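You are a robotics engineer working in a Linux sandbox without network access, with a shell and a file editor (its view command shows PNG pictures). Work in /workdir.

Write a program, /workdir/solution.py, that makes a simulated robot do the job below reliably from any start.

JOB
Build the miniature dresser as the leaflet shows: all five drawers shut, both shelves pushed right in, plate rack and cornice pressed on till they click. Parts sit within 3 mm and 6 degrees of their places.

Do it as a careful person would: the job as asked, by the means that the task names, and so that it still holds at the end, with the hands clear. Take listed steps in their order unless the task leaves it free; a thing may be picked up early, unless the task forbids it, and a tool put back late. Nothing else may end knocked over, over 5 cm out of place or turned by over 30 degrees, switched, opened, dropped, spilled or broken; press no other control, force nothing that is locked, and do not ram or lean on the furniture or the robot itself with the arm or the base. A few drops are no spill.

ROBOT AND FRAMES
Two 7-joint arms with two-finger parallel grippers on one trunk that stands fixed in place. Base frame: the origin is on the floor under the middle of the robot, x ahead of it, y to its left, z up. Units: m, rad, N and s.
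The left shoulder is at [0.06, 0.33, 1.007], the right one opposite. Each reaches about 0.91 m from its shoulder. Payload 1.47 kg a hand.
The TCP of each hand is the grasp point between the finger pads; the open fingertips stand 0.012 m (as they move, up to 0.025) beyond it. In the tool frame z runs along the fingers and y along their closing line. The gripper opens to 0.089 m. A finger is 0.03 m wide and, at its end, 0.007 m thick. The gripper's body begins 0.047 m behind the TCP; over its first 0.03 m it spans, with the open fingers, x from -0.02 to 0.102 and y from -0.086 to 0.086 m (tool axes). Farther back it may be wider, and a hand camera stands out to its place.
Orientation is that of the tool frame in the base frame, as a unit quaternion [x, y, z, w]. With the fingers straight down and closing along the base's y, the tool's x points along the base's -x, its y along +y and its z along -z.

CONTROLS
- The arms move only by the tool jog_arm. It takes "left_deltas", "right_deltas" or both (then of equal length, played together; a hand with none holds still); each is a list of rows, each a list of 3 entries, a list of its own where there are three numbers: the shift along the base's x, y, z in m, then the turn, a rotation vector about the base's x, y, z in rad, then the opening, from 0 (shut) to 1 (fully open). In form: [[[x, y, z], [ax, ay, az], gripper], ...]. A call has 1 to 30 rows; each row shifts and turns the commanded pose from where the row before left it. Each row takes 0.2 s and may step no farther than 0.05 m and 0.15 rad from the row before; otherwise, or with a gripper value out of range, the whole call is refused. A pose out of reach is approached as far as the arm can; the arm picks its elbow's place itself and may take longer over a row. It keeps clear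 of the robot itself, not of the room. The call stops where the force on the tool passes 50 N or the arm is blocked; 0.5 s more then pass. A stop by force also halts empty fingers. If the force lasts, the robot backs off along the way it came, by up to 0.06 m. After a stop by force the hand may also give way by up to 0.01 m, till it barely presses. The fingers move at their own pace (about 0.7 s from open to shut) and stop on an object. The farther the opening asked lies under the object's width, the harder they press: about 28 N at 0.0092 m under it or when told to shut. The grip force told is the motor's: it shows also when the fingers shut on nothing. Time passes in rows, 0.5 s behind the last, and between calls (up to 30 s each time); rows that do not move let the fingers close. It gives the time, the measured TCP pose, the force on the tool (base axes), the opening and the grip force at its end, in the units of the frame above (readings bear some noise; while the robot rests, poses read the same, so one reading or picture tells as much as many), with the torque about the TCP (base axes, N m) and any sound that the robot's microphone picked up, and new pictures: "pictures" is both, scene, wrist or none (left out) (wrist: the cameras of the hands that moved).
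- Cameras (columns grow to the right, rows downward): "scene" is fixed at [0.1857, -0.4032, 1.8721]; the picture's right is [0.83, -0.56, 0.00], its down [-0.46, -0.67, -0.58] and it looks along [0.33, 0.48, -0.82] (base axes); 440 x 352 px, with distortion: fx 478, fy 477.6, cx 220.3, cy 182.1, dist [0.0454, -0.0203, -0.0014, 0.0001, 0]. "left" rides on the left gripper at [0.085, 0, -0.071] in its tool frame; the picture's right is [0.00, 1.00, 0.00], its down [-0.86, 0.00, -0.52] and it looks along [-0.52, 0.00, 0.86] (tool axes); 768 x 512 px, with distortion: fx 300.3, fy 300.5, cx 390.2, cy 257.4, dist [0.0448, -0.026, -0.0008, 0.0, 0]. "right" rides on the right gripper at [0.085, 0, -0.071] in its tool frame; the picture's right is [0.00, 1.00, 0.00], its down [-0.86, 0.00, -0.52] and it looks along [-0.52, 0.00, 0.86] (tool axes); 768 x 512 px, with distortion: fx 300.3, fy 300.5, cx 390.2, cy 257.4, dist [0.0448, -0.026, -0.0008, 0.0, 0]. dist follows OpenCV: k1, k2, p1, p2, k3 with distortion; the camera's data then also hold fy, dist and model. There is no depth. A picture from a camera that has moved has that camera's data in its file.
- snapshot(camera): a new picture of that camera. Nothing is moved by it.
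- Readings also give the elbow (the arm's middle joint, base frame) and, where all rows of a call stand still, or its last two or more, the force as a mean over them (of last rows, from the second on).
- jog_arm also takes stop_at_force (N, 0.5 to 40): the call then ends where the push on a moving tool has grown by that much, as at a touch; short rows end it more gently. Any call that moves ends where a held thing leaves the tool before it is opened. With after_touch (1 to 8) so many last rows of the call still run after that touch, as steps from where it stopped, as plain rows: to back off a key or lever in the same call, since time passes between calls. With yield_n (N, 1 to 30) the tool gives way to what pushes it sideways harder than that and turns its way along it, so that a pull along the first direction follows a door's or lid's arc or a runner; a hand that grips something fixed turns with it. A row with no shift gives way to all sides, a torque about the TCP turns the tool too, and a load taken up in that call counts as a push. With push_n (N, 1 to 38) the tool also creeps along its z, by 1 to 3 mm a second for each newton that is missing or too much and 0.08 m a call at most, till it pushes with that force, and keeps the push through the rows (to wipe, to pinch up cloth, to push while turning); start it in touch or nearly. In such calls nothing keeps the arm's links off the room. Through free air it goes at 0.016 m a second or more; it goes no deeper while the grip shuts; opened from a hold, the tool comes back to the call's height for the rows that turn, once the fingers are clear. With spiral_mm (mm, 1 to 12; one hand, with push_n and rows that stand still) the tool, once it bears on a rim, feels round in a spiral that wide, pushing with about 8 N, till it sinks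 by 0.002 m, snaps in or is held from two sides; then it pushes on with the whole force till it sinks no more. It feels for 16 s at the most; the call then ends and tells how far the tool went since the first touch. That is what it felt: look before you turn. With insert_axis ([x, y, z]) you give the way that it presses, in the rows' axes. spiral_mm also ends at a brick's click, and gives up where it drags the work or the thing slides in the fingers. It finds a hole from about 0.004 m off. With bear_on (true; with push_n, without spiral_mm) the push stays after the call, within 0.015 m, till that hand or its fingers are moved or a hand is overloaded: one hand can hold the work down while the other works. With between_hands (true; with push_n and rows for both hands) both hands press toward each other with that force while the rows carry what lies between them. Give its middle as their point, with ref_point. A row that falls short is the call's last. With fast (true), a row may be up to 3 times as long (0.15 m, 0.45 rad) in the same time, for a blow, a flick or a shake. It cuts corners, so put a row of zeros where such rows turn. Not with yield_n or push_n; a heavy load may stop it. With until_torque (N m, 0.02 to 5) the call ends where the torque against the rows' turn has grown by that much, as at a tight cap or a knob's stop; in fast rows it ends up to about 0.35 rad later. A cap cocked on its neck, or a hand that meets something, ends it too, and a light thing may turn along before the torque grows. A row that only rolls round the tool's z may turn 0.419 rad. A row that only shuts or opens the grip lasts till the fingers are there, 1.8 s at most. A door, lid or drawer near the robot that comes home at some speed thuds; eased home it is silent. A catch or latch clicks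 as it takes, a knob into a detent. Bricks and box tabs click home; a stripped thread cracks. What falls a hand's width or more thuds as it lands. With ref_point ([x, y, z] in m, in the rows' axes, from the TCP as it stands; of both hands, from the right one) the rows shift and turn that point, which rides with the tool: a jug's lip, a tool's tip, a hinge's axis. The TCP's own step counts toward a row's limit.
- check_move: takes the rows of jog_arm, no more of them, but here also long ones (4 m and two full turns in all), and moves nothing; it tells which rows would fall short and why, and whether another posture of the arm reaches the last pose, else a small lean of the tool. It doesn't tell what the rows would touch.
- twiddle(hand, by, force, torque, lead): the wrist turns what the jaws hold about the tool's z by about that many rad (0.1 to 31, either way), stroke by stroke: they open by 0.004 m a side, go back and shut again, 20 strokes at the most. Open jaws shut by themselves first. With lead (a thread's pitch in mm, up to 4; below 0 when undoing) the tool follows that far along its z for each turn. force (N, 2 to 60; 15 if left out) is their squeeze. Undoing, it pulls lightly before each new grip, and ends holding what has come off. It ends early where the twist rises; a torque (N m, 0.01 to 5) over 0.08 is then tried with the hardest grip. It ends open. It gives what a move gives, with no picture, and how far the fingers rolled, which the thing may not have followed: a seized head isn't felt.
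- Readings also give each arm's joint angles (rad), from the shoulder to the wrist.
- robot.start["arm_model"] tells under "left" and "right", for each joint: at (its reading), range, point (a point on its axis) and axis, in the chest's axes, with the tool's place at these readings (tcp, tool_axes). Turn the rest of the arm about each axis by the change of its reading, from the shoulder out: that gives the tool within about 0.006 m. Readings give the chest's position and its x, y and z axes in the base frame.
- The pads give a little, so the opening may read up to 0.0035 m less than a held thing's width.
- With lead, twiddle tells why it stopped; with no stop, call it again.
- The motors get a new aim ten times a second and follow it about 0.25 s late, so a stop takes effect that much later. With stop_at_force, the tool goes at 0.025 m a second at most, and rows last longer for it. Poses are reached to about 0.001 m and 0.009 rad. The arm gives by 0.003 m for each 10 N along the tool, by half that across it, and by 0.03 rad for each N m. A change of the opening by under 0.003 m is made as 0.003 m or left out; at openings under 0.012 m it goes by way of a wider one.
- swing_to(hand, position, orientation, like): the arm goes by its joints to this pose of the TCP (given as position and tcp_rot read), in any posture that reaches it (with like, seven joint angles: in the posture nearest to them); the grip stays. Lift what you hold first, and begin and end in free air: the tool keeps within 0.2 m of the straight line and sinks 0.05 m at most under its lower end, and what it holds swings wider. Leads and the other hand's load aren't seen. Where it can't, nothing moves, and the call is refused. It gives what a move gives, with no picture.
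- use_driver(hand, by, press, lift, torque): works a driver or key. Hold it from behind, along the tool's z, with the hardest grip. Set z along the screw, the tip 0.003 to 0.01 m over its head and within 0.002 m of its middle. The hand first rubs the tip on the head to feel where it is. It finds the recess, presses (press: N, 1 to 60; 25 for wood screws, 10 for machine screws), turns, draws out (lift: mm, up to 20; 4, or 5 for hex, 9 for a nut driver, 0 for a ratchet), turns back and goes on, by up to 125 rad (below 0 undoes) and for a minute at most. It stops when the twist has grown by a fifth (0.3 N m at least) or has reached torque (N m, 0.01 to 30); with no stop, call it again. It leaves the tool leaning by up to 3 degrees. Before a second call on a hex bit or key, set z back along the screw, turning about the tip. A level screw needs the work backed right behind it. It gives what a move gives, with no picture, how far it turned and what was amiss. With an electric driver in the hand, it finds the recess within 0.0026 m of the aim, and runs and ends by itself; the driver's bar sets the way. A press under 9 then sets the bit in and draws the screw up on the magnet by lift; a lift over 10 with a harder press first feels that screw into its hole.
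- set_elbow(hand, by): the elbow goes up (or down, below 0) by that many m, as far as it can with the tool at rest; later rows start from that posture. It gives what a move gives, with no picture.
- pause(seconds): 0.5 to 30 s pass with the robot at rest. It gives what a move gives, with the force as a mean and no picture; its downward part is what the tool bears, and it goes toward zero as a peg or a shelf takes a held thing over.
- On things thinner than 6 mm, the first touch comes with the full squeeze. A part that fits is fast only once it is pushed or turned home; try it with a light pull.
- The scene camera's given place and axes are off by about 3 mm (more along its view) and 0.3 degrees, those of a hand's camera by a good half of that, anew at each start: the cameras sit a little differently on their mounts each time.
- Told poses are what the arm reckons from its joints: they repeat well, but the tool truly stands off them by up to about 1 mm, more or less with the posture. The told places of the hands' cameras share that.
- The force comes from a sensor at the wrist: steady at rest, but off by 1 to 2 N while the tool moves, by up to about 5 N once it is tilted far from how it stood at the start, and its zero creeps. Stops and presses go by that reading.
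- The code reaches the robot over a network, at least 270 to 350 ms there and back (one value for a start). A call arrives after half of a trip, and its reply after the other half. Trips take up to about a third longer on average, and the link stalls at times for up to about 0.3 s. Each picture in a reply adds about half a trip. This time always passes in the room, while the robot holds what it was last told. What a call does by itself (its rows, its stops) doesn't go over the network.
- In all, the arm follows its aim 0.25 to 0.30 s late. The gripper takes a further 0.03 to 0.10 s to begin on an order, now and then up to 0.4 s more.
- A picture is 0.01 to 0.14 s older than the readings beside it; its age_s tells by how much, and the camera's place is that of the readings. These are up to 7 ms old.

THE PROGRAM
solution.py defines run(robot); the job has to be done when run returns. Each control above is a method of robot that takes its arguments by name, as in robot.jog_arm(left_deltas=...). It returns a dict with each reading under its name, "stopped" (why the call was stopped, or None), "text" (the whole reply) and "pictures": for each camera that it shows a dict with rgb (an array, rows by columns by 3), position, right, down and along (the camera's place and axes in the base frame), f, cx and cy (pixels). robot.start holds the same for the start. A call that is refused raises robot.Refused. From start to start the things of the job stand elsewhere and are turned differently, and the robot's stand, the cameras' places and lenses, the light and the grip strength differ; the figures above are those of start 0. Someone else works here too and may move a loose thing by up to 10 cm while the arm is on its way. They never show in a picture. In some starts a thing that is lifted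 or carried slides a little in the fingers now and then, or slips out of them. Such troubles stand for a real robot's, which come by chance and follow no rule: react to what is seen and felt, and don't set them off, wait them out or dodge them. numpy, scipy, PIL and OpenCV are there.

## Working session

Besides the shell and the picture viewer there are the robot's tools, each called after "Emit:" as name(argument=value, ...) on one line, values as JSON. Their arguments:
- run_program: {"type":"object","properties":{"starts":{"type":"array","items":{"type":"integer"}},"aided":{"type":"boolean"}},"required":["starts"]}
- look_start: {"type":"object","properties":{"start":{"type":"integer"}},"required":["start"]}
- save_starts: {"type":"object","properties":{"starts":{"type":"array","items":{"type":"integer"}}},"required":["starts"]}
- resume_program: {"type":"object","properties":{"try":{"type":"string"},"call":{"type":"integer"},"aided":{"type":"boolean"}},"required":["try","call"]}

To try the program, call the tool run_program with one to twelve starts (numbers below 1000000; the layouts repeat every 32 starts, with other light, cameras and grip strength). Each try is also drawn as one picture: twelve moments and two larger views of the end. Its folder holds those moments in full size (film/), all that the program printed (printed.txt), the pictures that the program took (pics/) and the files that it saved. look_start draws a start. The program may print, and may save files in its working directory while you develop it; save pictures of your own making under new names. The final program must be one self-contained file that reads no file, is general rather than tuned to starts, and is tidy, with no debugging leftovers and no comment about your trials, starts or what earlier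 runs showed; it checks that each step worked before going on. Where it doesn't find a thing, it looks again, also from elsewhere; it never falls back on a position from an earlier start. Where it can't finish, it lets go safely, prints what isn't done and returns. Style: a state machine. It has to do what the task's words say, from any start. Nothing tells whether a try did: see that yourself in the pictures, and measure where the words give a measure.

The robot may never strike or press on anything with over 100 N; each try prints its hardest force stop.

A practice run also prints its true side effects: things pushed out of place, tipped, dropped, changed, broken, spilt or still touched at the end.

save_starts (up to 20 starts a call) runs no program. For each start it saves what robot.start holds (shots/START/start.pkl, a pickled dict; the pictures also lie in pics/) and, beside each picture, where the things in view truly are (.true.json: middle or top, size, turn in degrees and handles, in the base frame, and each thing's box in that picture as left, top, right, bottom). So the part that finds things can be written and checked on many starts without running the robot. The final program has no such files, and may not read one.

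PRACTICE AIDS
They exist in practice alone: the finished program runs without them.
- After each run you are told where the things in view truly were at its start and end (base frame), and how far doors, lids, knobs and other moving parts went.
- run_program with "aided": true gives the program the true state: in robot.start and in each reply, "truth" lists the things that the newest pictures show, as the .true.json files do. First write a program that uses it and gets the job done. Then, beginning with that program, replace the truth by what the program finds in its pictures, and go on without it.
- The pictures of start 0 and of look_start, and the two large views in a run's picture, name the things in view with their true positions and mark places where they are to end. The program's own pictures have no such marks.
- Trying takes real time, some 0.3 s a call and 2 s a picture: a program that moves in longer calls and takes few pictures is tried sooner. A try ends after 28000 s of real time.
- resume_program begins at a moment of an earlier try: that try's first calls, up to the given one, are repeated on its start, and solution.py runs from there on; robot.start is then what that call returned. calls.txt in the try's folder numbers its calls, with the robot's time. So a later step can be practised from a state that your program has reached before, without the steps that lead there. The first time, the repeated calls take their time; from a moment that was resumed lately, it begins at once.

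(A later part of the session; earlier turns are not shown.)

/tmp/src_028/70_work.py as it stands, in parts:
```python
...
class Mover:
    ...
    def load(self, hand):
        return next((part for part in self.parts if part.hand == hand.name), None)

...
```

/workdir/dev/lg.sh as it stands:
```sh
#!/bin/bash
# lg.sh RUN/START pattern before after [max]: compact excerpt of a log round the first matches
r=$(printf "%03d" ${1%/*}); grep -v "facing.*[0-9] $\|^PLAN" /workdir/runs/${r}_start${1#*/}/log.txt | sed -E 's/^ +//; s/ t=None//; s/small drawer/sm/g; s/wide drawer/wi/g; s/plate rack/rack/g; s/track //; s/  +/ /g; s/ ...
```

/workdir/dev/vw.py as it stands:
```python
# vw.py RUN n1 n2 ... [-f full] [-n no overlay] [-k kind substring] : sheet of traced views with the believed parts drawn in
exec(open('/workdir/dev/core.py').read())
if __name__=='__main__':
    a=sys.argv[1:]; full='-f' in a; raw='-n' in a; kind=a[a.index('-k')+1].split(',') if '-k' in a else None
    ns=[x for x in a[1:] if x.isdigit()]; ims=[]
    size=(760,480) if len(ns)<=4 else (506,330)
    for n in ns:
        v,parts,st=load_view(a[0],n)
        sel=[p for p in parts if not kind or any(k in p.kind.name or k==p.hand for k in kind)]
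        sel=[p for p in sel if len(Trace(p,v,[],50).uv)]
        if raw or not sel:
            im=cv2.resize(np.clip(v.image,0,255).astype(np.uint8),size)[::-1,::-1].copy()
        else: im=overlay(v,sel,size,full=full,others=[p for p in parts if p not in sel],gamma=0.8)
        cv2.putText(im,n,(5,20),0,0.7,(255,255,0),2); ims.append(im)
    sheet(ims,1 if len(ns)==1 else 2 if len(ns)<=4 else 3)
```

Emit:
run_program(starts=[32,33,34,35,36,37,38,39,41,42,43,44], aided=true)

```text
start 32: the program ran to its end; ended at 1901 s after 728 calls; force stops 0; side effects: none; picture: runs/028_start32/film.png
truly, at the start (base frame, m): dresser base middle [0.668, 0.123, 0.765], turned 61.0 degrees; small dresser drawer middle [0.601, 0.485, 0.738], turned 13.0 degrees; small dresser drawer middle [0.729, 0.359, 0.738], turned 89.0 degrees; small dresser drawer middle [0.709, 0.286, 0.738], turned -167.0 degrees; wide dresser drawer middle [0.605, 0.362, 0.743], turned -33.0 degrees; wide dresser drawer middle [0.586, 0.257, 0.743], turned 56.0 degrees; dresser shelf middle [0.601, -0.065, 0.748], turned -90.0 degrees; dresser shelf middle [0.659, -0.065, 0.748], turned -90.0 degrees; plate rack middle [0.74, -0.065, 0.787], turned -90.0 degrees; dresser cornice middle [0.52, 0.06, 0.739], turned 96.0 degrees; door lever middle [0.339, 0.622, 1.021], turned to -0.0 degrees (shut 0.0, open 40.0)
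truly, at the end (base frame, m): dresser base middle [0.68, 0.104, 0.765], turned -135.0 degrees; small dresser drawer middle [0.649, 0.078, 0.782], turned -135.0 degrees; small dresser drawer middle [0.677, 0.107, 0.782], turned -136.0 degrees; small dresser drawer middle [0.706, 0.136, 0.782], turned -135.0 degrees; wide dresser drawer middle [0.656, 0.085, 0.757], turned -136.0 degrees; wide dresser drawer middle [0.699, 0.128, 0.757], turned -135.0 degrees; dresser shelf middle [0.686, 0.098, 0.836], turned -135.0 degrees; dresser shelf middle [0.686, 0.098, 0.864], turned -135.0 degrees; plate rack middle [0.687, 0.097, 0.845], turned -135.0 degrees; dresser cornice middle [0.685, 0.099, 0.9], turned -135.0 degrees
truly, parts that move: door lever turns from 0 (shut) to 40 (open) degrees: -0 at the start, -0 to -0 on the way, -0 at the end
FETCH: the wide drawer isn't where it was
DELIVER: the left small drawer can't be lined up
DELIVER: the small drawer has slipped out of the left hand
DELIVER: the shelf has slipped out of the right hand
FETCH: the shelf has slipped out of the right hand
FETCH: the shelf isn't where it was
FETCH: the shelf isn't where it was
FETCH: the shelf isn't where it was
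FETCH: the shelf isn't where it was
FETCH: the shelf isn't where it was
FETCH: the shelf isn't where it was
FETCH: the shelf isn't where it was
FETCH: the shelf isn't where it was
FETCH: the shelf isn't where it was
FETCH: the shelf isn't where it was
FETCH: the shelf isn't where it was
The dresser is built.
done 9 cpu 857 calls 728 views 168 []

start 33: the program ran to its end; ended at 1268 s after 564 calls; force stops 0; side effects: none; picture: runs/028_start33/film.png
truly, at the start (base frame, m): dresser base middle [0.571, -0.049, 0.765], turned 175.0 degrees; small dresser drawer middle [0.656, 0.344, 0.738], turned -143.0 degrees; small dresser drawer middle [0.649, 0.223, 0.738], turned 142.0 degrees; small dresser drawer middle [0.708, 0.071, 0.738], turned 110.0 degrees; wide dresser drawer middle [0.55, 0.236, 0.743], turned 159.0 degrees; wide dresser drawer middle [0.569, 0.141, 0.743], turned 114.0 degrees; dresser shelf middle [0.601, -0.165, 0.748], turned -90.0 degrees; dresser shelf middle [0.659, -0.165, 0.748], turned -90.0 degrees; plate rack middle [0.729, -0.092, 0.748], turned -76.0 degrees; dresser cornice middle [0.568, 0.051, 0.739], turned -174.0 degrees; door lever middle [0.339, 0.522, 1.021], turned to -0.0 degrees (shut 0.0, open 40.0); eared end slat middle [0.626, -0.319, 0.744], turned -90.0 degrees; eared end slat middle [0.626, -0.355, 0.744], turned -90.0 degrees; eared end slat middle [0.626, -0.391, 0.744], turned -90.0 degrees
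truly, at the end (base frame, m): dresser base middle [0.592, 0.052, 0.765], turned -126.0 degrees; small dresser drawer middle [0.565, 0.021, 0.782], turned -126.0 degrees; small dresser drawer middle [0.589, 0.054, 0.782], turned -126.0 degrees; small dresser drawer middle [0.613, 0.088, 0.782], turned -125.0 degrees; wide dresser drawer middle [0.607, 0.08, 0.757], turned -125.0 degrees; wide dresser drawer middle [0.571, 0.029, 0.757], turned -126.0 degrees; dresser shelf middle [0.599, 0.048, 0.836], turned -126.0 degrees; dresser shelf middle [0.599, 0.048, 0.864], turned -126.0 degrees; plate rack middle [0.6, 0.047, 0.845], turned -126.0 degrees; dresser cornice middle [0.598, 0.048, 0.9], turned -126.0 degrees; door lever middle [0.339, 0.522, 1.021], turned to -0.0 degrees (shut 0.0, open 40.0); door middle [0.05, 0.522, 0.999], turned to 0.0 degrees (shut 0.0, open 100.0)
truly, parts that move: door lever turns from 0 (shut) to 40 (open) degrees: -0 at the start, -0 to -0 on the way, -0 at the end; door turns from 0 (shut) to 100 (open) degrees: 0 at the start, 0 to 0 on the way, 0 at the end
FETCH: the wide drawer isn't where it was
The dresser is built.
done 9 cpu 301 calls 564 views 121 []

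start 34: the program ran to its end; ended at 1277 s after 612 calls; force stops 0; side effects: none; picture: runs/028_start34/film.png
truly, at the start (base frame, m): dresser base middle [0.676, 0.045, 0.765], turned 6.0 degrees; small dresser drawer middle [0.679, 0.34, 0.738], turned -92.0 degrees; small dresser drawer middle [0.672, 0.231, 0.738], turned 153.0 degrees; small dresser drawer middle [0.728, 0.153, 0.738], turned 4.0 degrees; wide dresser drawer middle [0.589, 0.329, 0.743], turned -88.0 degrees; wide dresser drawer middle [0.6, 0.147, 0.743], turned -109.0 degrees; dresser shelf middle [0.601, -0.165, 0.748], turned -90.0 degrees; dresser shelf middle [0.659, -0.165, 0.748], turned -90.0 degrees; plate rack middle [0.74, -0.165, 0.787], turned -90.0 degrees; dresser cornice middle [0.551, -0.1, 0.739], turned -92.0 degrees; door lever middle [0.339, 0.522, 1.021], turned to -0.0 degrees (shut 0.0, open 40.0)
truly, at the end (base frame, m): dresser base middle [0.618, 0.074, 0.765], turned -124.0 degrees; small dresser drawer middle [0.592, 0.043, 0.782], turned -124.0 degrees; small dresser drawer middle [0.638, 0.111, 0.782], turned -124.0 degrees; small dresser drawer middle [0.615, 0.077, 0.782], turned -124.0 degrees; wide dresser drawer middle [0.632, 0.102, 0.757], turned -123.0 degrees; wide dresser drawer middle [0.598, 0.051, 0.757], turned -124.0 degrees; dresser shelf middle [0.625, 0.07, 0.864], turned -124.0 degrees; dresser shelf middle [0.625, 0.07, 0.836], turned -124.0 degrees; plate rack middle [0.626, 0.069, 0.845], turned -124.0 degrees; dresser cornice middle [0.624, 0.071, 0.9], turned -124.0 degrees; door lever middle [0.339, 0.522, 1.021], turned to -0.0 degrees (shut 0.0, open 40.0); door middle [0.05, 0.522, 0.999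], turned to 0.0 degrees (shut 0.0, open 100.0)
truly, parts that move: door lever turns from 0 (shut) to 40 (open) degrees: -0 at the start, -0 to -0 on the way, -0 at the end; door turns from 0 (shut) to 100 (open) degrees: 0 at the start, 0 to 0 on the way, 0 at the end
DELIVER: the plate rack can't be lined up
The dresser is built.
done 9 cpu 304 calls 612 views 148 []

start 35: the program ran to its end; ended at 1306 s after 606 calls; force stops 0; side effects: none; picture: runs/028_start35/film.png
truly, at the start (base frame, m): dresser base middle [0.686, 0.096, 0.765], turned 136.0 degrees; small dresser drawer middle [0.776, 0.375, 0.738], turned -119.0 degrees; small dresser drawer middle [0.673, 0.351, 0.738], turned -35.0 degrees; small dresser drawer middle [0.648, 0.215, 0.738], turned -84.0 degrees; wide dresser drawer middle [0.649, 0.457, 0.743], turned 178.0 degrees; wide dresser drawer middle [0.594, 0.296, 0.743], turned -67.0 degrees; dresser shelf middle [0.655, -0.065, 0.748], turned -87.0 degrees; dresser shelf middle [0.709, -0.065, 0.748], turned -90.0 degrees; plate rack middle [0.79, -0.065, 0.787], turned -90.0 degrees; dresser cornice middle [0.593, -0.064, 0.739], turned -98.0 degrees; eared end slat middle [0.676, -0.219, 0.744], turned -90.0 degrees; eared end slat middle [0.676, -0.255, 0.744], turned -90.0 degrees; eared end slat middle [0.676, -0.291, 0.744], turned -90.0 degrees
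truly, at the end (base frame, m): dresser base middle [0.641, 0.091, 0.765], turned -116.0 degrees; small dresser drawer middle [0.62, 0.056, 0.782], turned -116.0 degrees; small dresser drawer middle [0.638, 0.092, 0.782], turned -116.0 degrees; small dresser drawer middle [0.655, 0.129, 0.782], turned -116.0 degrees; wide dresser drawer middle [0.624, 0.065, 0.757], turned -116.0 degrees; wide dresser drawer middle [0.651, 0.121, 0.757], turned -115.0 degrees; dresser shelf middle [0.649, 0.088, 0.836], turned -116.0 degrees; dresser shelf middle [0.649, 0.088, 0.864], turned -116.0 degrees; plate rack middle [0.65, 0.087, 0.845], turned -116.0 degrees; dresser cornice middle [0.647, 0.088, 0.9], turned -116.0 degrees
truly, parts that move: door lever turns from 0 (shut) to 40 (open) degrees: -0 at the start, -0 to -0 on the way, -0 at the end; door turns from 0 (shut) to 100 (open) degrees: 0 at the start, 0 to 0 on the way, 0 at the end; second window sash turns from 0 (shut) to 80 (open) degrees: 0 at the start, 0 to 0 on the way, 0 at the end
The dresser is built.
done 9 cpu 308 calls 606 views 128 []

start 36: the program ran to its end; ended at 1231 s after 552 calls; force stops 0; side effects: none; picture: runs/028_start36/film.png
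truly, at the start (base frame, m): dresser base middle [0.591, 0.026, 0.765], turned 10.0 degrees; small dresser drawer middle [0.683, 0.349, 0.738], turned 70.0 degrees; small dresser drawer middle [0.604, 0.139, 0.738], turned 122.0 degrees; small dresser drawer middle [0.694, 0.221, 0.738], turned 14.0 degrees; wide dresser drawer middle [0.559, 0.317, 0.743], turned 32.0 degrees; wide dresser drawer middle [0.598, 0.22, 0.743], turned -105.0 degrees; dresser shelf middle [0.601, -0.165, 0.748], turned -90.0 degrees; dresser shelf middle [0.659, -0.165, 0.748], turned -90.0 degrees; plate rack middle [0.754, -0.166, 0.764], turned -45.0 degrees; dresser cornice middle [0.52, -0.161, 0.739], turned 109.0 degrees; eared end slat middle [0.626, -0.319, 0.744], turned -90.0 degrees; door lever middle [0.339, 0.522, 1.021], turned to -0.0 degrees (shut 0.0, open 40.0); eared end slat middle [0.626, -0.355, 0.744], turned -90.0 degrees; eared end slat middle [0.626, -0.391, 0.744], turned -90.0 degrees; eared end slat middle [0.74, -0.319, 0.744], turned -90.0 degrees
truly, at the end (base frame, m): dresser base middle [0.589, 0.013, 0.765], turned -114.0 degrees; small dresser drawer middle [0.569, -0.023, 0.782], turned -114.0 degrees; small dresser drawer middle [0.602, 0.052, 0.782], turned -114.0 degrees; small dresser drawer middle [0.586, 0.015, 0.782], turned -114.0 degrees; wide dresser drawer middle [0.573, -0.013, 0.757], turned -114.0 degrees; wide dresser drawer middle [0.598, 0.043, 0.757], turned -114.0 degrees; dresser shelf middle [0.597, 0.01, 0.836], turned -114.0 degrees; dresser shelf middle [0.597, 0.01, 0.864], turned -114.0 degrees; plate rack middle [0.598, 0.009, 0.845], turned -114.0 degrees; dresser cornice middle [0.595, 0.01, 0.9], turned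 -114.0 degrees; door lever middle [0.339, 0.522, 1.021], turned to -0.0 degrees (shut 0.0, open 40.0); door middle [0.05, 0.522, 0.999], turned to 0.0 degrees (shut 0.0, open 100.0)
truly, parts that move: door lever turns from 0 (shut) to 40 (open) degrees: -0 at the start, -0 to -0 on the way, -0 at the end; door turns from 0 (shut) to 100 (open) degrees: 0 at the start, 0 to 0 on the way, 0 at the end
FETCH: the small drawer has slipped out of the left hand
FETCH: the plate rack isn't where it was
The dresser is built.
done 9 cpu 485 calls 552 views 119 []

start 37: the program ran to its end; ended at 1288 s after 560 calls; force stops 0; side effects: none; picture: runs/028_start37/film.png
truly, at the start (base frame, m): dresser base middle [0.583, 0.04, 0.765], turned 158.0 degrees; small dresser drawer middle [0.672, 0.383, 0.738], turned -108.0 degrees; small dresser drawer middle [0.67, 0.291, 0.738], turned -29.0 degrees; small dresser drawer middle [0.677, 0.215, 0.738], turned -67.0 degrees; wide dresser drawer middle [0.553, 0.341, 0.743], turned 50.0 degrees; wide dresser drawer middle [0.589, 0.164, 0.743], turned -76.0 degrees; dresser shelf middle [0.598, -0.115, 0.748], turned -90.0 degrees; dresser shelf middle [0.659, -0.115, 0.748], turned -90.0 degrees; plate rack middle [0.729, -0.173, 0.747], turned 92.0 degrees; dresser cornice middle [0.533, -0.122, 0.739], turned -99.0 degrees; big potted column cactus middle [0.574, -0.636, 0.772], turned -90.0 degrees; big potted cluster cactus middle [0.643, -0.64, 0.77], turned -50.0 degrees
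truly, at the end (base frame, m): dresser base middle [0.62, 0.072, 0.765], turned -125.0 degrees; small dresser drawer middle [0.594, 0.041, 0.782], turned -125.0 degrees; small dresser drawer middle [0.617, 0.074, 0.782], turned -125.0 degrees; small dresser drawer middle [0.64, 0.108, 0.782], turned -125.0 degrees; wide dresser drawer middle [0.6, 0.049, 0.757], turned -125.0 degrees; wide dresser drawer middle [0.634, 0.099, 0.757], turned -124.0 degrees; dresser shelf middle [0.627, 0.067, 0.864], turned -125.0 degrees; dresser shelf middle [0.627, 0.067, 0.836], turned -125.0 degrees; plate rack middle [0.628, 0.066, 0.845], turned -125.0 degrees; dresser cornice middle [0.626, 0.068, 0.9], turned -125.0 degrees; door lever middle [0.339, 0.572, 1.021], turned to -0.0 degrees (shut 0.0, open 40.0)
truly, parts that move: door lever turns from 0 (shut) to 40 (open) degrees: -0 at the start, -0 to -0 on the way, -0 at the end
The dresser is built.
done 9 cpu 467 calls 560 views 117 []

start 38: the program ran to its end; ended at 1195 s after 514 calls; force stops 0; side effects: none; picture: runs/028_start38/film.png
truly, at the start (base frame, m): dresser base middle [0.617, 0.058, 0.765], turned -122.0 degrees; small dresser drawer middle [0.705, 0.421, 0.738], turned -92.0 degrees; small dresser drawer middle [0.669, 0.313, 0.738], turned -57.0 degrees; small dresser drawer middle [0.725, 0.151, 0.738], turned -155.0 degrees; wide dresser drawer middle [0.577, 0.342, 0.743], turned -96.0 degrees; wide dresser drawer middle [0.555, 0.205, 0.743], turned -122.0 degrees; dresser shelf middle [0.601, -0.115, 0.748], turned -90.0 degrees; dresser shelf middle [0.659, -0.115, 0.748], turned -90.0 degrees; plate rack middle [0.732, -0.169, 0.747], turned 85.0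 degrees; dresser cornice middle [0.553, -0.124, 0.739], turned -92.0 degrees; door lever middle [0.339, 0.572, 1.021], turned to -0.0 degrees (shut 0.0, open 40.0)
truly, at the end (base frame, m): dresser base middle [0.636, 0.049, 0.765], turned -134.0 degrees; small dresser drawer middle [0.604, 0.022, 0.782], turned -134.0 degrees; small dresser drawer middle [0.633, 0.051, 0.782], turned -134.0 degrees; small dresser drawer middle [0.661, 0.081, 0.782], turned -134.0 degrees; wide dresser drawer middle [0.612, 0.029, 0.757], turned -134.0 degrees; wide dresser drawer middle [0.654, 0.074, 0.757], turned -134.0 degrees; dresser shelf middle [0.642, 0.043, 0.864], turned -134.0 degrees; dresser shelf middle [0.642, 0.043, 0.836], turned -134.0 degrees; plate rack middle [0.643, 0.042, 0.845], turned -134.0 degrees; dresser cornice middle [0.64, 0.044, 0.9], turned -134.0 degrees; door lever middle [0.339, 0.572, 1.021], turned to -0.0 degrees (shut 0.0, open 40.0)
truly, parts that move: door lever turns from 0 (shut) to 40 (open) degrees: -0 at the start, -0 to -0 on the way, -0 at the end
The dresser is built.
done 9 cpu 314 calls 514 views 110 []

start 39: the program ran to its end; ended at 1113 s after 524 calls; force stops 0; side effects: none; picture: runs/028_start39/film.png
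truly, at the start (base frame, m): dresser base middle [0.633, 0.059, 0.765], turned 138.0 degrees; small dresser drawer middle [0.755, 0.353, 0.738], turned -54.0 degrees; small dresser drawer middle [0.743, 0.143, 0.738], turned -81.0 degrees; small dresser drawer middle [0.753, 0.244, 0.738], turned -75.0 degrees; wide dresser drawer middle [0.596, 0.346, 0.743], turned 16.0 degrees; wide dresser drawer middle [0.642, 0.191, 0.743], turned -162.0 degrees; dresser shelf middle [0.651, -0.115, 0.748], turned -90.0 degrees; dresser shelf middle [0.698, -0.115, 0.748], turned -87.0 degrees; plate rack middle [0.833, -0.184, 0.747], turned 176.0 degrees; dresser cornice middle [0.573, -0.112, 0.739], turned 95.0 degrees; eared end slat middle [0.676, -0.269, 0.744], turned -90.0 degrees; eared end slat middle [0.676, -0.305, 0.744], turned -90.0 degrees; eared end slat middle [0.676, -0.341, 0.744], turned -90.0 degrees
truly, at the end (base frame, m): dresser base middle [0.631, 0.056, 0.765], turned -115.0 degrees; small dresser drawer middle [0.61, 0.021, 0.782], turned -115.0 degrees; small dresser drawer middle [0.644, 0.095, 0.782], turned -115.0 degrees; small dresser drawer middle [0.627, 0.058, 0.782], turned -115.0 degrees; wide dresser drawer middle [0.614, 0.03, 0.757], turned -115.0 degrees; wide dresser drawer middle [0.639, 0.085, 0.757], turned -115.0 degrees; dresser shelf middle [0.638, 0.052, 0.836], turned -115.0 degrees; dresser shelf middle [0.638, 0.052, 0.864], turned -115.0 degrees; plate rack middle [0.639, 0.052, 0.845], turned -115.0 degrees; dresser cornice middle [0.637, 0.053, 0.9], turned -115.0 degrees; door lever middle [0.389, 0.572, 1.021], turned to -0.0 degrees (shut 0.0, open 40.0); door middle [0.1, 0.572, 0.999], turned to 0.0 degrees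 (shut 0.0, open 100.0)
truly, parts that move: door turns from 0 (shut) to 100 (open) degrees: 0 at the start, 0 to 0 on the way, 0 at the end; door lever turns from 0 (shut) to 40 (open) degrees: -0 at the start, -0 to -0 on the way, -0 at the end
The dresser is built.
done 9 cpu 261 calls 524 views 113 []

start 41: the program ran to its end; ended at 1541 s after 676 calls; force stops 0; side effects: none; picture: runs/028_start41/film.png
truly, at the start (base frame, m): dresser base middle [0.662, 0.032, 0.765], turned 22.0 degrees; small dresser drawer middle [0.64, 0.271, 0.738], turned -149.0 degrees; small dresser drawer middle [0.749, 0.199, 0.738], turned 110.0 degrees; small dresser drawer middle [0.763, 0.125, 0.738], turned -111.0 degrees; wide dresser drawer middle [0.636, 0.377, 0.743], turned -109.0 degrees; wide dresser drawer middle [0.637, 0.152, 0.743], turned 129.0 degrees; dresser shelf middle [0.651, -0.165, 0.748], turned -90.0 degrees; dresser shelf middle [0.709, -0.165, 0.748], turned -90.0 degrees; plate rack middle [0.79, -0.165, 0.787], turned -90.0 degrees; dresser cornice middle [0.578, -0.132, 0.739], turned -115.0 degrees; door lever middle [0.389, 0.522, 1.021], turned to -0.0 degrees (shut 0.0, open 40.0); door middle [0.1, 0.522, 0.999], turned to 0.0 degrees (shut 0.0, open 100.0); eared end slat middle [0.676, -0.319, 0.744], turned -90.0 degrees; eared end slat middle [0.676, -0.355, 0.744], turned -90.0 degrees
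truly, at the end (base frame, m): dresser base middle [0.64, 0.046, 0.765], turned -126.0 degrees; small dresser drawer middle [0.612, 0.016, 0.782], turned -127.0 degrees; small dresser drawer middle [0.637, 0.049, 0.782], turned -126.0 degrees; small dresser drawer middle [0.66, 0.082, 0.782], turned -126.0 degrees; wide dresser drawer middle [0.618, 0.024, 0.757], turned -126.0 degrees; wide dresser drawer middle [0.654, 0.074, 0.757], turned -126.0 degrees; dresser shelf middle [0.646, 0.041, 0.864], turned -126.0 degrees; dresser shelf middle [0.646, 0.041, 0.836], turned -126.0 degrees; plate rack middle [0.648, 0.041, 0.845], turned -126.0 degrees; dresser cornice middle [0.645, 0.042, 0.9], turned -126.0 degrees; door lever middle [0.389, 0.522, 1.021], turned to -0.0 degrees (shut 0.0, open 40.0); door middle [0.1, 0.522, 0.999], turned to 0.0 degrees (shut 0.0, open 100.0)
truly, parts that move: door lever turns from 0 (shut) to 40 (open) degrees: -0 at the start, -0 to -0 on the way, -0 at the end; door turns from 0 (shut) to 100 (open) degrees: 0 at the start, 0 to 0 on the way, 0 at the end
DELIVER: the right wide drawer can't be lined up
DELIVER: the right wide drawer can't be lined up
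DELIVER: the shelf has slipped out of the right hand
The dresser is built.
done 9 cpu 411 calls 676 views 161 []

start 42: the program ran to its end; ended at 1266 s after 554 calls; force stops 0; side effects: none; picture: runs/028_start42/film.png
truly, at the start (base frame, m): dresser base middle [0.573, 0.029, 0.765], turned -20.0 degrees; small dresser drawer middle [0.787, 0.402, 0.738], turned 3.0 degrees; small dresser drawer middle [0.664, 0.3, 0.738], turned 7.0 degrees; small dresser drawer middle [0.668, 0.173, 0.738], turned -30.0 degrees; wide dresser drawer middle [0.557, 0.287, 0.743], turned -5.0 degrees; wide dresser drawer middle [0.548, 0.173, 0.743], turned 93.0 degrees; dresser shelf middle [0.601, -0.115, 0.748], turned -90.0 degrees; dresser shelf middle [0.656, -0.117, 0.748], turned -95.0 degrees; plate rack middle [0.893, -0.172, 0.744], turned -61.0 degrees; dresser cornice middle [0.524, -0.166, 0.739], turned -100.0 degrees
truly, at the end (base frame, m): dresser base middle [0.662, 0.031, 0.765], turned -125.0 degrees; small dresser drawer middle [0.635, 0.0, 0.782], turned -126.0 degrees; small dresser drawer middle [0.659, 0.034, 0.782], turned -125.0 degrees; small dresser drawer middle [0.682, 0.067, 0.782], turned -125.0 degrees; wide dresser drawer middle [0.641, 0.009, 0.757], turned -125.0 degrees; wide dresser drawer middle [0.676, 0.059, 0.757], turned -125.0 degrees; dresser shelf middle [0.669, 0.026, 0.836], turned -125.0 degrees; dresser shelf middle [0.669, 0.026, 0.864], turned -125.0 degrees; plate rack middle [0.67, 0.026, 0.845], turned -125.0 degrees; dresser cornice middle [0.667, 0.027, 0.9], turned -125.0 degrees
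truly, parts that move: door lever turns from 0 (shut) to 40 (open) degrees: -0 at the start, -0 to -0 on the way, -0 at the end
The dresser is built.
done 9 cpu 289 calls 554 views 117 []

start 43: the program ran to its end; ended at 1367 s after 619 calls; force stops 0; side effects: none; picture: runs/028_start43/film.png
truly, at the start (base frame, m): dresser base middle [0.758, 0.485, 0.765], turned -167.0 degrees; small dresser drawer middle [0.648, 0.353, 0.738], turned -90.0 degrees; small dresser drawer middle [0.718, 0.318, 0.738], turned -40.0 degrees; small dresser drawer middle [0.57, 0.22, 0.738], turned 93.0 degrees; wide dresser drawer middle [0.568, 0.309, 0.743], turned -27.0 degrees; wide dresser drawer middle [0.654, 0.104, 0.743], turned 107.0 degrees; dresser shelf middle [0.601, -0.065, 0.748], turned -90.0 degrees; dresser shelf middle [0.644, -0.063, 0.748], turned -89.0 degrees; plate rack middle [0.829, -0.066, 0.747], turned 36.0 degrees; dresser cornice middle [0.529, -0.146, 0.739], turned -89.0 degrees; door lever middle [0.339, 0.622, 1.021], turned to -0.0 degrees (shut 0.0, open 40.0); eared end slat middle [0.626, -0.219, 0.744], turned -90.0 degrees; eared end slat middle [0.626, -0.255, 0.744], turned -90.0 degrees; eared end slat middle [0.626, -0.291, 0.744], turned -90.0 degrees; eared end slat middle [0.74, -0.219, 0.744], turned -90.0 degrees
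truly, at the end (base frame, m): dresser base middle [0.588, 0.054, 0.765], turned -125.0 degrees; small dresser drawer middle [0.561, 0.023, 0.782], turned -126.0 degrees; small dresser drawer middle [0.585, 0.057, 0.782], turned -126.0 degrees; small dresser drawer middle [0.608, 0.09, 0.782], turned -125.0 degrees; wide dresser drawer middle [0.567, 0.031, 0.757], turned -125.0 degrees; wide dresser drawer middle [0.602, 0.082, 0.757], turned -125.0 degrees; dresser shelf middle [0.594, 0.05, 0.864], turned -126.0 degrees; dresser shelf middle [0.595, 0.05, 0.836], turned -126.0 degrees; plate rack middle [0.596, 0.049, 0.845], turned -126.0 degrees; dresser cornice middle [0.593, 0.05, 0.9], turned -126.0 degrees; door lever middle [0.339, 0.622, 1.021], turned to -0.0 degrees (shut 0.0, open 40.0)
truly, parts that move: door lever turns from 0 (shut) to 40 (open) degrees: -0 at the start, -0 to -0 on the way, -0 at the end
The dresser is built.
done 9 cpu 355 calls 618 views 137 []

start 44: the program ran to its end; ended at 1141 s after 531 calls; force stops 0; side effects: none; picture: runs/028_start44/film.png
truly, at the start (base frame, m): dresser base middle [0.591, 0.084, 0.765], turned 148.0 degrees; small dresser drawer middle [0.681, 0.375, 0.738], turned 84.0 degrees; small dresser drawer middle [0.705, 0.289, 0.738], turned -159.0 degrees; small dresser drawer middle [0.628, 0.198, 0.738], turned 169.0 degrees; wide dresser drawer middle [0.566, 0.393, 0.743], turned -50.0 degrees; wide dresser drawer middle [0.551, 0.199, 0.743], turned -125.0 degrees; dresser shelf middle [0.601, -0.115, 0.748], turned -90.0 degrees; dresser shelf middle [0.659, -0.115, 0.748], turned -90.0 degrees; plate rack middle [0.74, -0.115, 0.787], turned -90.0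 degrees; dresser cornice middle [0.522, -0.149, 0.739], turned -91.0 degrees; door lever middle [0.339, 0.572, 1.021], turned to -0.0 degrees (shut 0.0, open 40.0); eared end slat middle [0.626, -0.269, 0.744], turned -90.0 degrees; eared end slat middle [0.626, -0.305, 0.744], turned -90.0 degrees; eared end slat middle [0.626, -0.341, 0.744], turned -90.0 degrees; dresser leaflet middle [0.869, 0.146, 0.863], turned -89.0 degrees
truly, at the end (base frame, m): dresser base middle [0.589, 0.033, 0.765], turned -125.0 degrees; small dresser drawer middle [0.563, 0.002, 0.782], turned -125.0 degrees; small dresser drawer middle [0.586, 0.035, 0.782], turned -125.0 degrees; small dresser drawer middle [0.609, 0.069, 0.782], turned -124.0 degrees; wide dresser drawer middle [0.568, 0.01, 0.757], turned -125.0 degrees; wide dresser drawer middle [0.603, 0.061, 0.757], turned -124.0 degrees; dresser shelf middle [0.596, 0.028, 0.836], turned -125.0 degrees; dresser shelf middle [0.596, 0.028, 0.864], turned -125.0 degrees; plate rack middle [0.597, 0.027, 0.845], turned -125.0 degrees; dresser cornice middle [0.595, 0.029, 0.9], turned -125.0 degrees; door lever middle [0.339, 0.572, 1.021], turned to -0.0 degrees (shut 0.0, open 40.0); door middle [0.05, 0.572, 0.999], turned to 0.0 degrees (shut 0.0, open 100.0)
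truly, parts that move: door lever turns from 0 (shut) to 40 (open) degrees: -0 at the start, -0 to -0 on the way, -0 at the end; second window handle turns from 0 (shut) to 90 (open) degrees: 0 at the start, 0 to 0 on the way, 0 at the end; door turns from 0 (shut) to 100 (open) degrees: 0 at the start, 0 to 0 on the way, 0 at the end
The dresser is built.
done 9 cpu 278 calls 531 views 111 []
```

```bash
cd /workdir; W=200 dev/lg.sh 28/32 "TROUBLE the shelf has slipped" 3 110 1 | grep -v "^RECOVER\|^SURVEY"
```

```text
move shelf r c1.0 pick - g[11. 12. 24.] o34 -> l 2,11,1.57,0 g[-31. -19. 6.] at [0.57 0.14 0.87] slot left 0 o27
call 378 jog_arm STOP stopped in row 4 (right hand): the held thing left the tool; the commanded pose is now the measured one [] {} [([-0.2, -0.4, 0], 88.8), ([-0.6, -0.2, 0.3], 0.0)]
LOSE shelf (0.646 066 0.876 y-90 t1) v 79
TROUBLE the shelf has slipped out of the right hand call 378 v 79
v81 shelf [1.5 1.8 -5.6|2.1 -3.7 -0.8] r1.16 TRUTH off 5mm yaw -1 tilt 5
found [('shelf', '(0.669 064 0.758 y89 t87)', 58)]
FETCH lower shelf call 387 cpu 392
move shelf r c3.8 pick 1,24,4.97,0 g[59. 12. 25.] o40 -> l 2,11,1.57,3.14 g[ -0. -19. 6.] at [ 0.53 -0.19 0.86] slot left 0 o27
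v82 shelf [-2.8 -1.3 6.6|-3.1 3.1 0.8] r1.21
FETCH lower shelf call 396 cpu 400
move shelf r c1.4 pick 1,24,4.71,0 g[11. 12. 22.] o40 -> l 2,11,1.57,0 g[-31. -19. 6.] at [ 0.63 -0.16 0.86] slot left 0 o27
v83 shelf [-0.7 -0.1 1.2|0 -0.1 0.1] r1.17
v83 shelf FAILED [0 0 0|0 0 0] r0.35 TRUTH off 8mm yaw 0 tilt -3
closed 24.4 (24.3..24.3) [-0.18 -0.28 0.44]
call 402 jog_arm STOP stopped in row 8 (right hand): the held thing left the tool; the commanded pose is now the measured one [] {} [([-0.3, -0.5, 0.1], 88.8), ([-0.2, 0.0, 0.2], 0.0)]
LOSE shelf (0.588 063 0.785 y-90 t1) v 83
TROUBLE the shelf has slipped out of the right hand call 402 v 83
found [('shelf', '(0.603 065 0.749 y-89 t0)', 360)]
FETCH lower shelf call 412 cpu 415
move shelf r c1.4 pick 1,24,4.71,0 g[11. 12. 22.] o40 -> l 2,11,1.57,0 g[-31. -19. 6.] at [ 0.63 -0.16 0.86] slot left 0 o27
v86 shelf [-0.1 0.7 0.3|0.9 0.6 0.1] r1.22
v86 shelf FAILED [0 0 0|0 0 0] r0.33 TRUTH off 8mm yaw 0 tilt -3
closed 24.4 (24.3..24.3) [04 -0.13 0.56]
v87 shelf right [0.1 0.1 -1.4|-0.1 -0.9 0] r1.10
DELIVER lower shelf call 421 cpu 426
move shelf r c1.1 pick - g[11. 12. 23.] o34 -> l 2,11,1.57,0 g[-31. -19. 6.] at [0.57 0.14 0.87] slot left 0 o27
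v88 shelf right [-0.3 -0.1 0.4|-0.1 0.4 0] r1.16
v89 shelf right [-0.9 0.4 0.1|0 0.1 0] r1.11
closed 10.7 (11.0..11.0) [-0.55 -0.77 0.35]
v90 shelf left [0.4 0 0|-0.1 0.1 0.2] r1.12
DELIVER lower shelf call 433 cpu 432
move shelf l c0.2 pick - g[-32. -19. 5.] o21 slot left 0 o27
v91 shelf left [-0.2 -0.2 0|0 0 -0.1] r1.06
v91 base [-0.1 0.1 -0.4|-0.1 0.1 0.2] r1.02
measure v91 [-1.0 -52.1 -0.4|-0.3 0 -0.4] left 52.6 aside 0.9 ang 0.5 dresser [-0.1 0 -0.3|0 0.2 0.3]
tips right c1.1 [-0.5 -0. -0.87] [ -0.75 9.5 180.69]
v92 base [0.6 -1.5 0.7|-0.3 -0.1 -0.3] r1.08
closed 28.1 (28.0..28.0) [ 0.06 -0.13 0.75]
bear 5 right calls 1 df [0.14 0.53 3.75] moved [ 0. -0.1 0. ] aim [-0.6 -0.24 -2.32]
v93 shelf left [-0.4 -0.4 0.1|0 0 0.2] r1.04
v93 base [-0.5 1.2 -0.6|0.2 0.1 0.2] r0.98
tie v94 base True [ 0.45 0.45 -1.48]
v94 shelf left [0.6 0.8 -0.6|0 0 -0.1] r1.12
measure v94 [0.4 -31.9 0.1|-0.4 0.1 -0.3] left 32.1 aside 0.6 ang 0.5 dresser [-0.6 1.3 -0.8|0.2 0.1 0.2]
touch 10 False moved 7.5 short 0.2 [-0.8 -0.4 0.2]
v95 shelf left [-0.8 -1.0 0.3|0 0.1 0.4] r1.03
v95 base [0.1 0.2 0.3|0 0 0] r0.98
tie v96 base True [ 0.35 0.4 -1.42]
v96 shelf left [0.9 0.9 -0.5|0 0 -0.5] r0.75
measure v96 [-0.3 -19.6 -0.3|0.1 0.1 -0.1] left 19.7 aside 0.5 ang 0.2 dresser [0.1 0.2 0.1|0 0 0]
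touch 14 False moved 19.0 short 0.1 [-1. 0. 0.5]
lead_in True [[-1.0, 0.0, 0.5], [0.2, 0.2, 4.3]]
relax right 1 [0.2 0.1 1.4]
CHECK lower shelf call 456 t=1036.5 cpu 446
v97 base [-0.1 0.4 0|0.2 0.1 -0.2] r0.91
gauge v97 lower shelf 0.1
FETCH upper shelf call 460 cpu 449
move shelf r c2.3 pick 2,11,4.71,3.14 g[-10. 22. 6.] o27 -> l 2,11,1.31,3.14 g[ 27. -17. 6.] at [0.59 0.04 0.93] slot left 6 o21
v98 shelf FAILED [0 0 0|0 0 0] r0.20 TRUTH off 8mm yaw 0 tilt -3
LOSE shelf (0.664 064 0.745 y89 t87) v 98
TROUBLE the shelf isn't where it was call 464 v 98
found [('shelf', '(0.672 063 0.750 y92 t89)', 87)]
FETCH upper shelf call 470 cpu 464
move shelf r c2.7 pick 2,3,4.71,3.14 g[ 0. 39. 2.] o19 -> l 2,11,1.57,0 g[ -0. -19. 6.] at [0.59 0.02 0.86] slot left 6 o21
v101 shelf FAILED [0 0 0|0 0 0] r0.08 TRUTH off 13mm yaw -0 tilt -1
LOSE shelf (0.667 062 0.737 y92 t89) v 101
TROUBLE the shelf isn't where it was call 473 v 101
found [('shelf', '(0.674 059 0.746 y91 t90)', 95)]
FETCH upper shelf call 479 cpu 479
move shelf r c2.7 pick 2,3,4.71,3.14 g[ 0. 39. 2.] o19 -> l 2,11,1.57,0 g[ -0. -19. 6.] at [0.59 0.02 0.86] slot left 6 o21
v104 shelf FAILED [0 0 0|0 0 0] r0.03 TRUTH off 16mm yaw -0 tilt -0
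LOSE shelf (0.668 059 0.734 y91 t90) v 104
TROUBLE the shelf isn't where it was call 482 v 104
found [('shelf', '(0.671 063 0.752 y91 t89)', 111)]
FETCH upper shelf call 488 cpu 500
move shelf r c2.7 pick 2,3,4.97,0 g[-5. 38. 2.] o19 -> l 2,11,1.83,3.14 g[ 5. -17. 6.] at [0.58 0.02 0.86] slot left 6 o21
v107 shelf FAILED [0 0 0|0 0 0] r0.22 TRUTH off 11mm yaw -0 tilt -1
LOSE shelf (0.666 062 0.740 y91 t89) v 107
TROUBLE the shelf isn't where it was call 491 v 107
found [('shelf', '(0.673 069 0.749 y89 t89)', 117)]
FETCH upper shelf call 498 cpu 517
move shelf r c2.6 pick 2,3,4.97,0 g[-5. 38. 2.] o19 -> l 2,11,1.83,3.14 g[ 5. -17. 6.] at [0.58 0.02 0.86] slot left 6 o21
v110 shelf FAILED [0 0 0|0 0 0] r0.16 TRUTH off 14mm yaw 0 tilt -1
LOSE shelf (0.668 069 0.736 y89 t89) v 110
TROUBLE the shelf isn't where it was call 501 v 110
found [('shelf', '(0.673 066 0.749 y88 t89)', 73)]
FETCH upper shelf call 508 cpu 536
move shelf r c2.8 pick 2,3,4.97,3.14 g[-5. 38. 2.] o19 -> l 2,11,1.83,3.14 g[ 5. -17. 6.] at [0.58 0.02 0.86] slot left 6 o21
v113 shelf FAILED [0 0 0|0 0 0] r0.05 TRUTH off 13mm yaw 0 tilt -1
LOSE shelf (0.667 067 0.737 y88 t89) v 113
TROUBLE the shelf isn't where it was call 511 v 113
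found [('shelf', '(0.669 070 0.757 y92 t88)', 73)]
FETCH upper shelf call 517 cpu 594
move shelf r c2.5 pick 2,11,4.71,3.14 g[10. 22. 6.] o27 -> l 2,11,1.57,3.14 g[-31. -19. 6.] at [0.58 0.04 0.85] slot left 6 o21
v116 shelf FAILED [0 0 0|0 0 0] r0.15 TRUTH off 10mm yaw -0 tilt -2
LOSE shelf (0.664 069 0.745 y92 t88) v 116
TROUBLE the shelf isn't where it was call 520 v 116
```

```bash
cd /workdir; W=200 dev/lg.sh 28/32 "call 520 v 116" 0 75 1 | grep -v "^RECOVER\|^SURVEY\|^move\|^LOSE\|^TROUBLE" | head -40; python3 dev/vw.py 28/32 98 99 100 101 102 103 -k shelf; python3 - <<'E'
import pickle
d=pickle.load(open('/workdir/runs/028_start32/v098.pkl','rb'))
print([t for t in d['truth'] if 'shelf' in t['name']])
E
```

```text
found [('shelf', '(0.670 064 0.756 y90 t88)', 43)]
FETCH upper shelf call 526 cpu 615
v119 shelf FAILED [0 0 0|0 0 0] r0.50 TRUTH off 9mm yaw 0 tilt -2
facing shelf 0 -> 71 TURNED
found [('shelf', '(0.669 068 0.756 y92 t88)', 71)]
FETCH upper shelf call 535 cpu 660
v122 shelf FAILED [0 0 0|0 0 0] r0.35 TRUTH off 9mm yaw -0 tilt -2
found [('shelf', '(0.674 061 0.746 y93 t89)', 79)]
FETCH upper shelf call 546 cpu 674
v125 shelf FAILED [0 0 0|0 0 0] r0.09 TRUTH off 16mm yaw -0 tilt -1
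found [('shelf', '(0.668 055 0.759 y85 t88)', 96)]
FETCH upper shelf call 557 cpu 704
v128 shelf FAILED [0 0 0|0 0 0] r0.08 TRUTH off 12mm yaw 0 tilt -2
found [('shelf', '(0.664 064 0.751 y-89 t88)', 3)]
FETCH upper shelf call 570 cpu 746
v131 shelf [2.5 6.8 2.3|-0.4 -1.0 3.1] r0.82
FETCH upper shelf call 577 cpu 755
v132 shelf [-1.3 -1.3 0.3|-0.1 -0.1 -0.2] r0.77
closed 11.1 (11.0..11.0) [07 0.37 0. ]
v133 shelf right [-4.4 1.0 -0.4|0.1 -0.2 0.2] r0.72 TRUTH off 4mm yaw 0 tilt -1
DELIVER upper shelf call 587 cpu 766
v134 shelf right [-0.9 -4.2 1.2|-0.6 0.1 -1.4] r0.93 TRUTH off 5mm yaw 0 tilt -1
DELIVER upper shelf call 589 cpu 771
v135 shelf right [0.7 -0.3 -0.6|0.1 -0.1 0.5] r0.76 TRUTH off 6mm yaw 0 tilt -0
v136 shelf right [5.5 4.5 -0.8|0.4 0.3 1.1] r1.09
DELIVER upper shelf call 596 cpu 776
v137 shelf right [-0.6 -2.6 0.7|-0.1 -0.4 -2.8] r0.91
v138 shelf right [0.3 0.2 -0.7|0 0.2 0.3] r1.08
closed 11.1 (11.0..11.0) [-0.97 -1.03 0.02]
v139 shelf left [-0.5 -1.7 0.1|0 0.1 0.8] r1.02
DELIVER upper shelf call 606 cpu 782
v140 shelf left [-0.7 4.1 -0.1|0 0.2 -0.9] r0.96
v140 base [-0.1 -0.2 -0.1|0.2 0.2 0] r0.96
measure v140 [-1.5 -44.2 -0.5|-0.1 0.2 -1.4] left 45.7 aside 1.2 ang 1.4 dresser [0 -0.4 -0.1|0.2 0.2 0.1]
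tips right c1.2 [-0.5 0. -0.87] [ -0.75 9.5 180.69]
v141 base [0.6 -1.6 1.0|-0.6 -0.1 -0.1] r0.95
closed 28.1 (28.0..28.0) [0.14 0.1 0.06]
bear 5 right calls 1 df [-0.54 -0.7 3.74] moved [-0.2 0.2 -0.1] aim [-0.5 -0.1 -2.94]
v142 shelf left [-0.2 0.1 -0.1|0 0 0.2] r1.00 TRUTH off 6mm yaw -1 tilt 0
v142 base [-0.7 1.7 -1.0|0.5 0.1 0] r1.00
[{'name': 'dresser shelf', 'centre': [0.685, 0.1, 0.836], 'size': [0.121, 0.024, 0.011], 'yaw': -135.0, 'tilt': 0, 'foot_top_z': [0.83, 0.841]}, {'name': 'dresser shelf', 'centre': [0.661, -0.064, 0.755], 'size': [0.121, 0.024, 0.011], 'yaw': -90.0, 'tilt': 90, 'foot_top_z': [0.743, 0.767]}]
```

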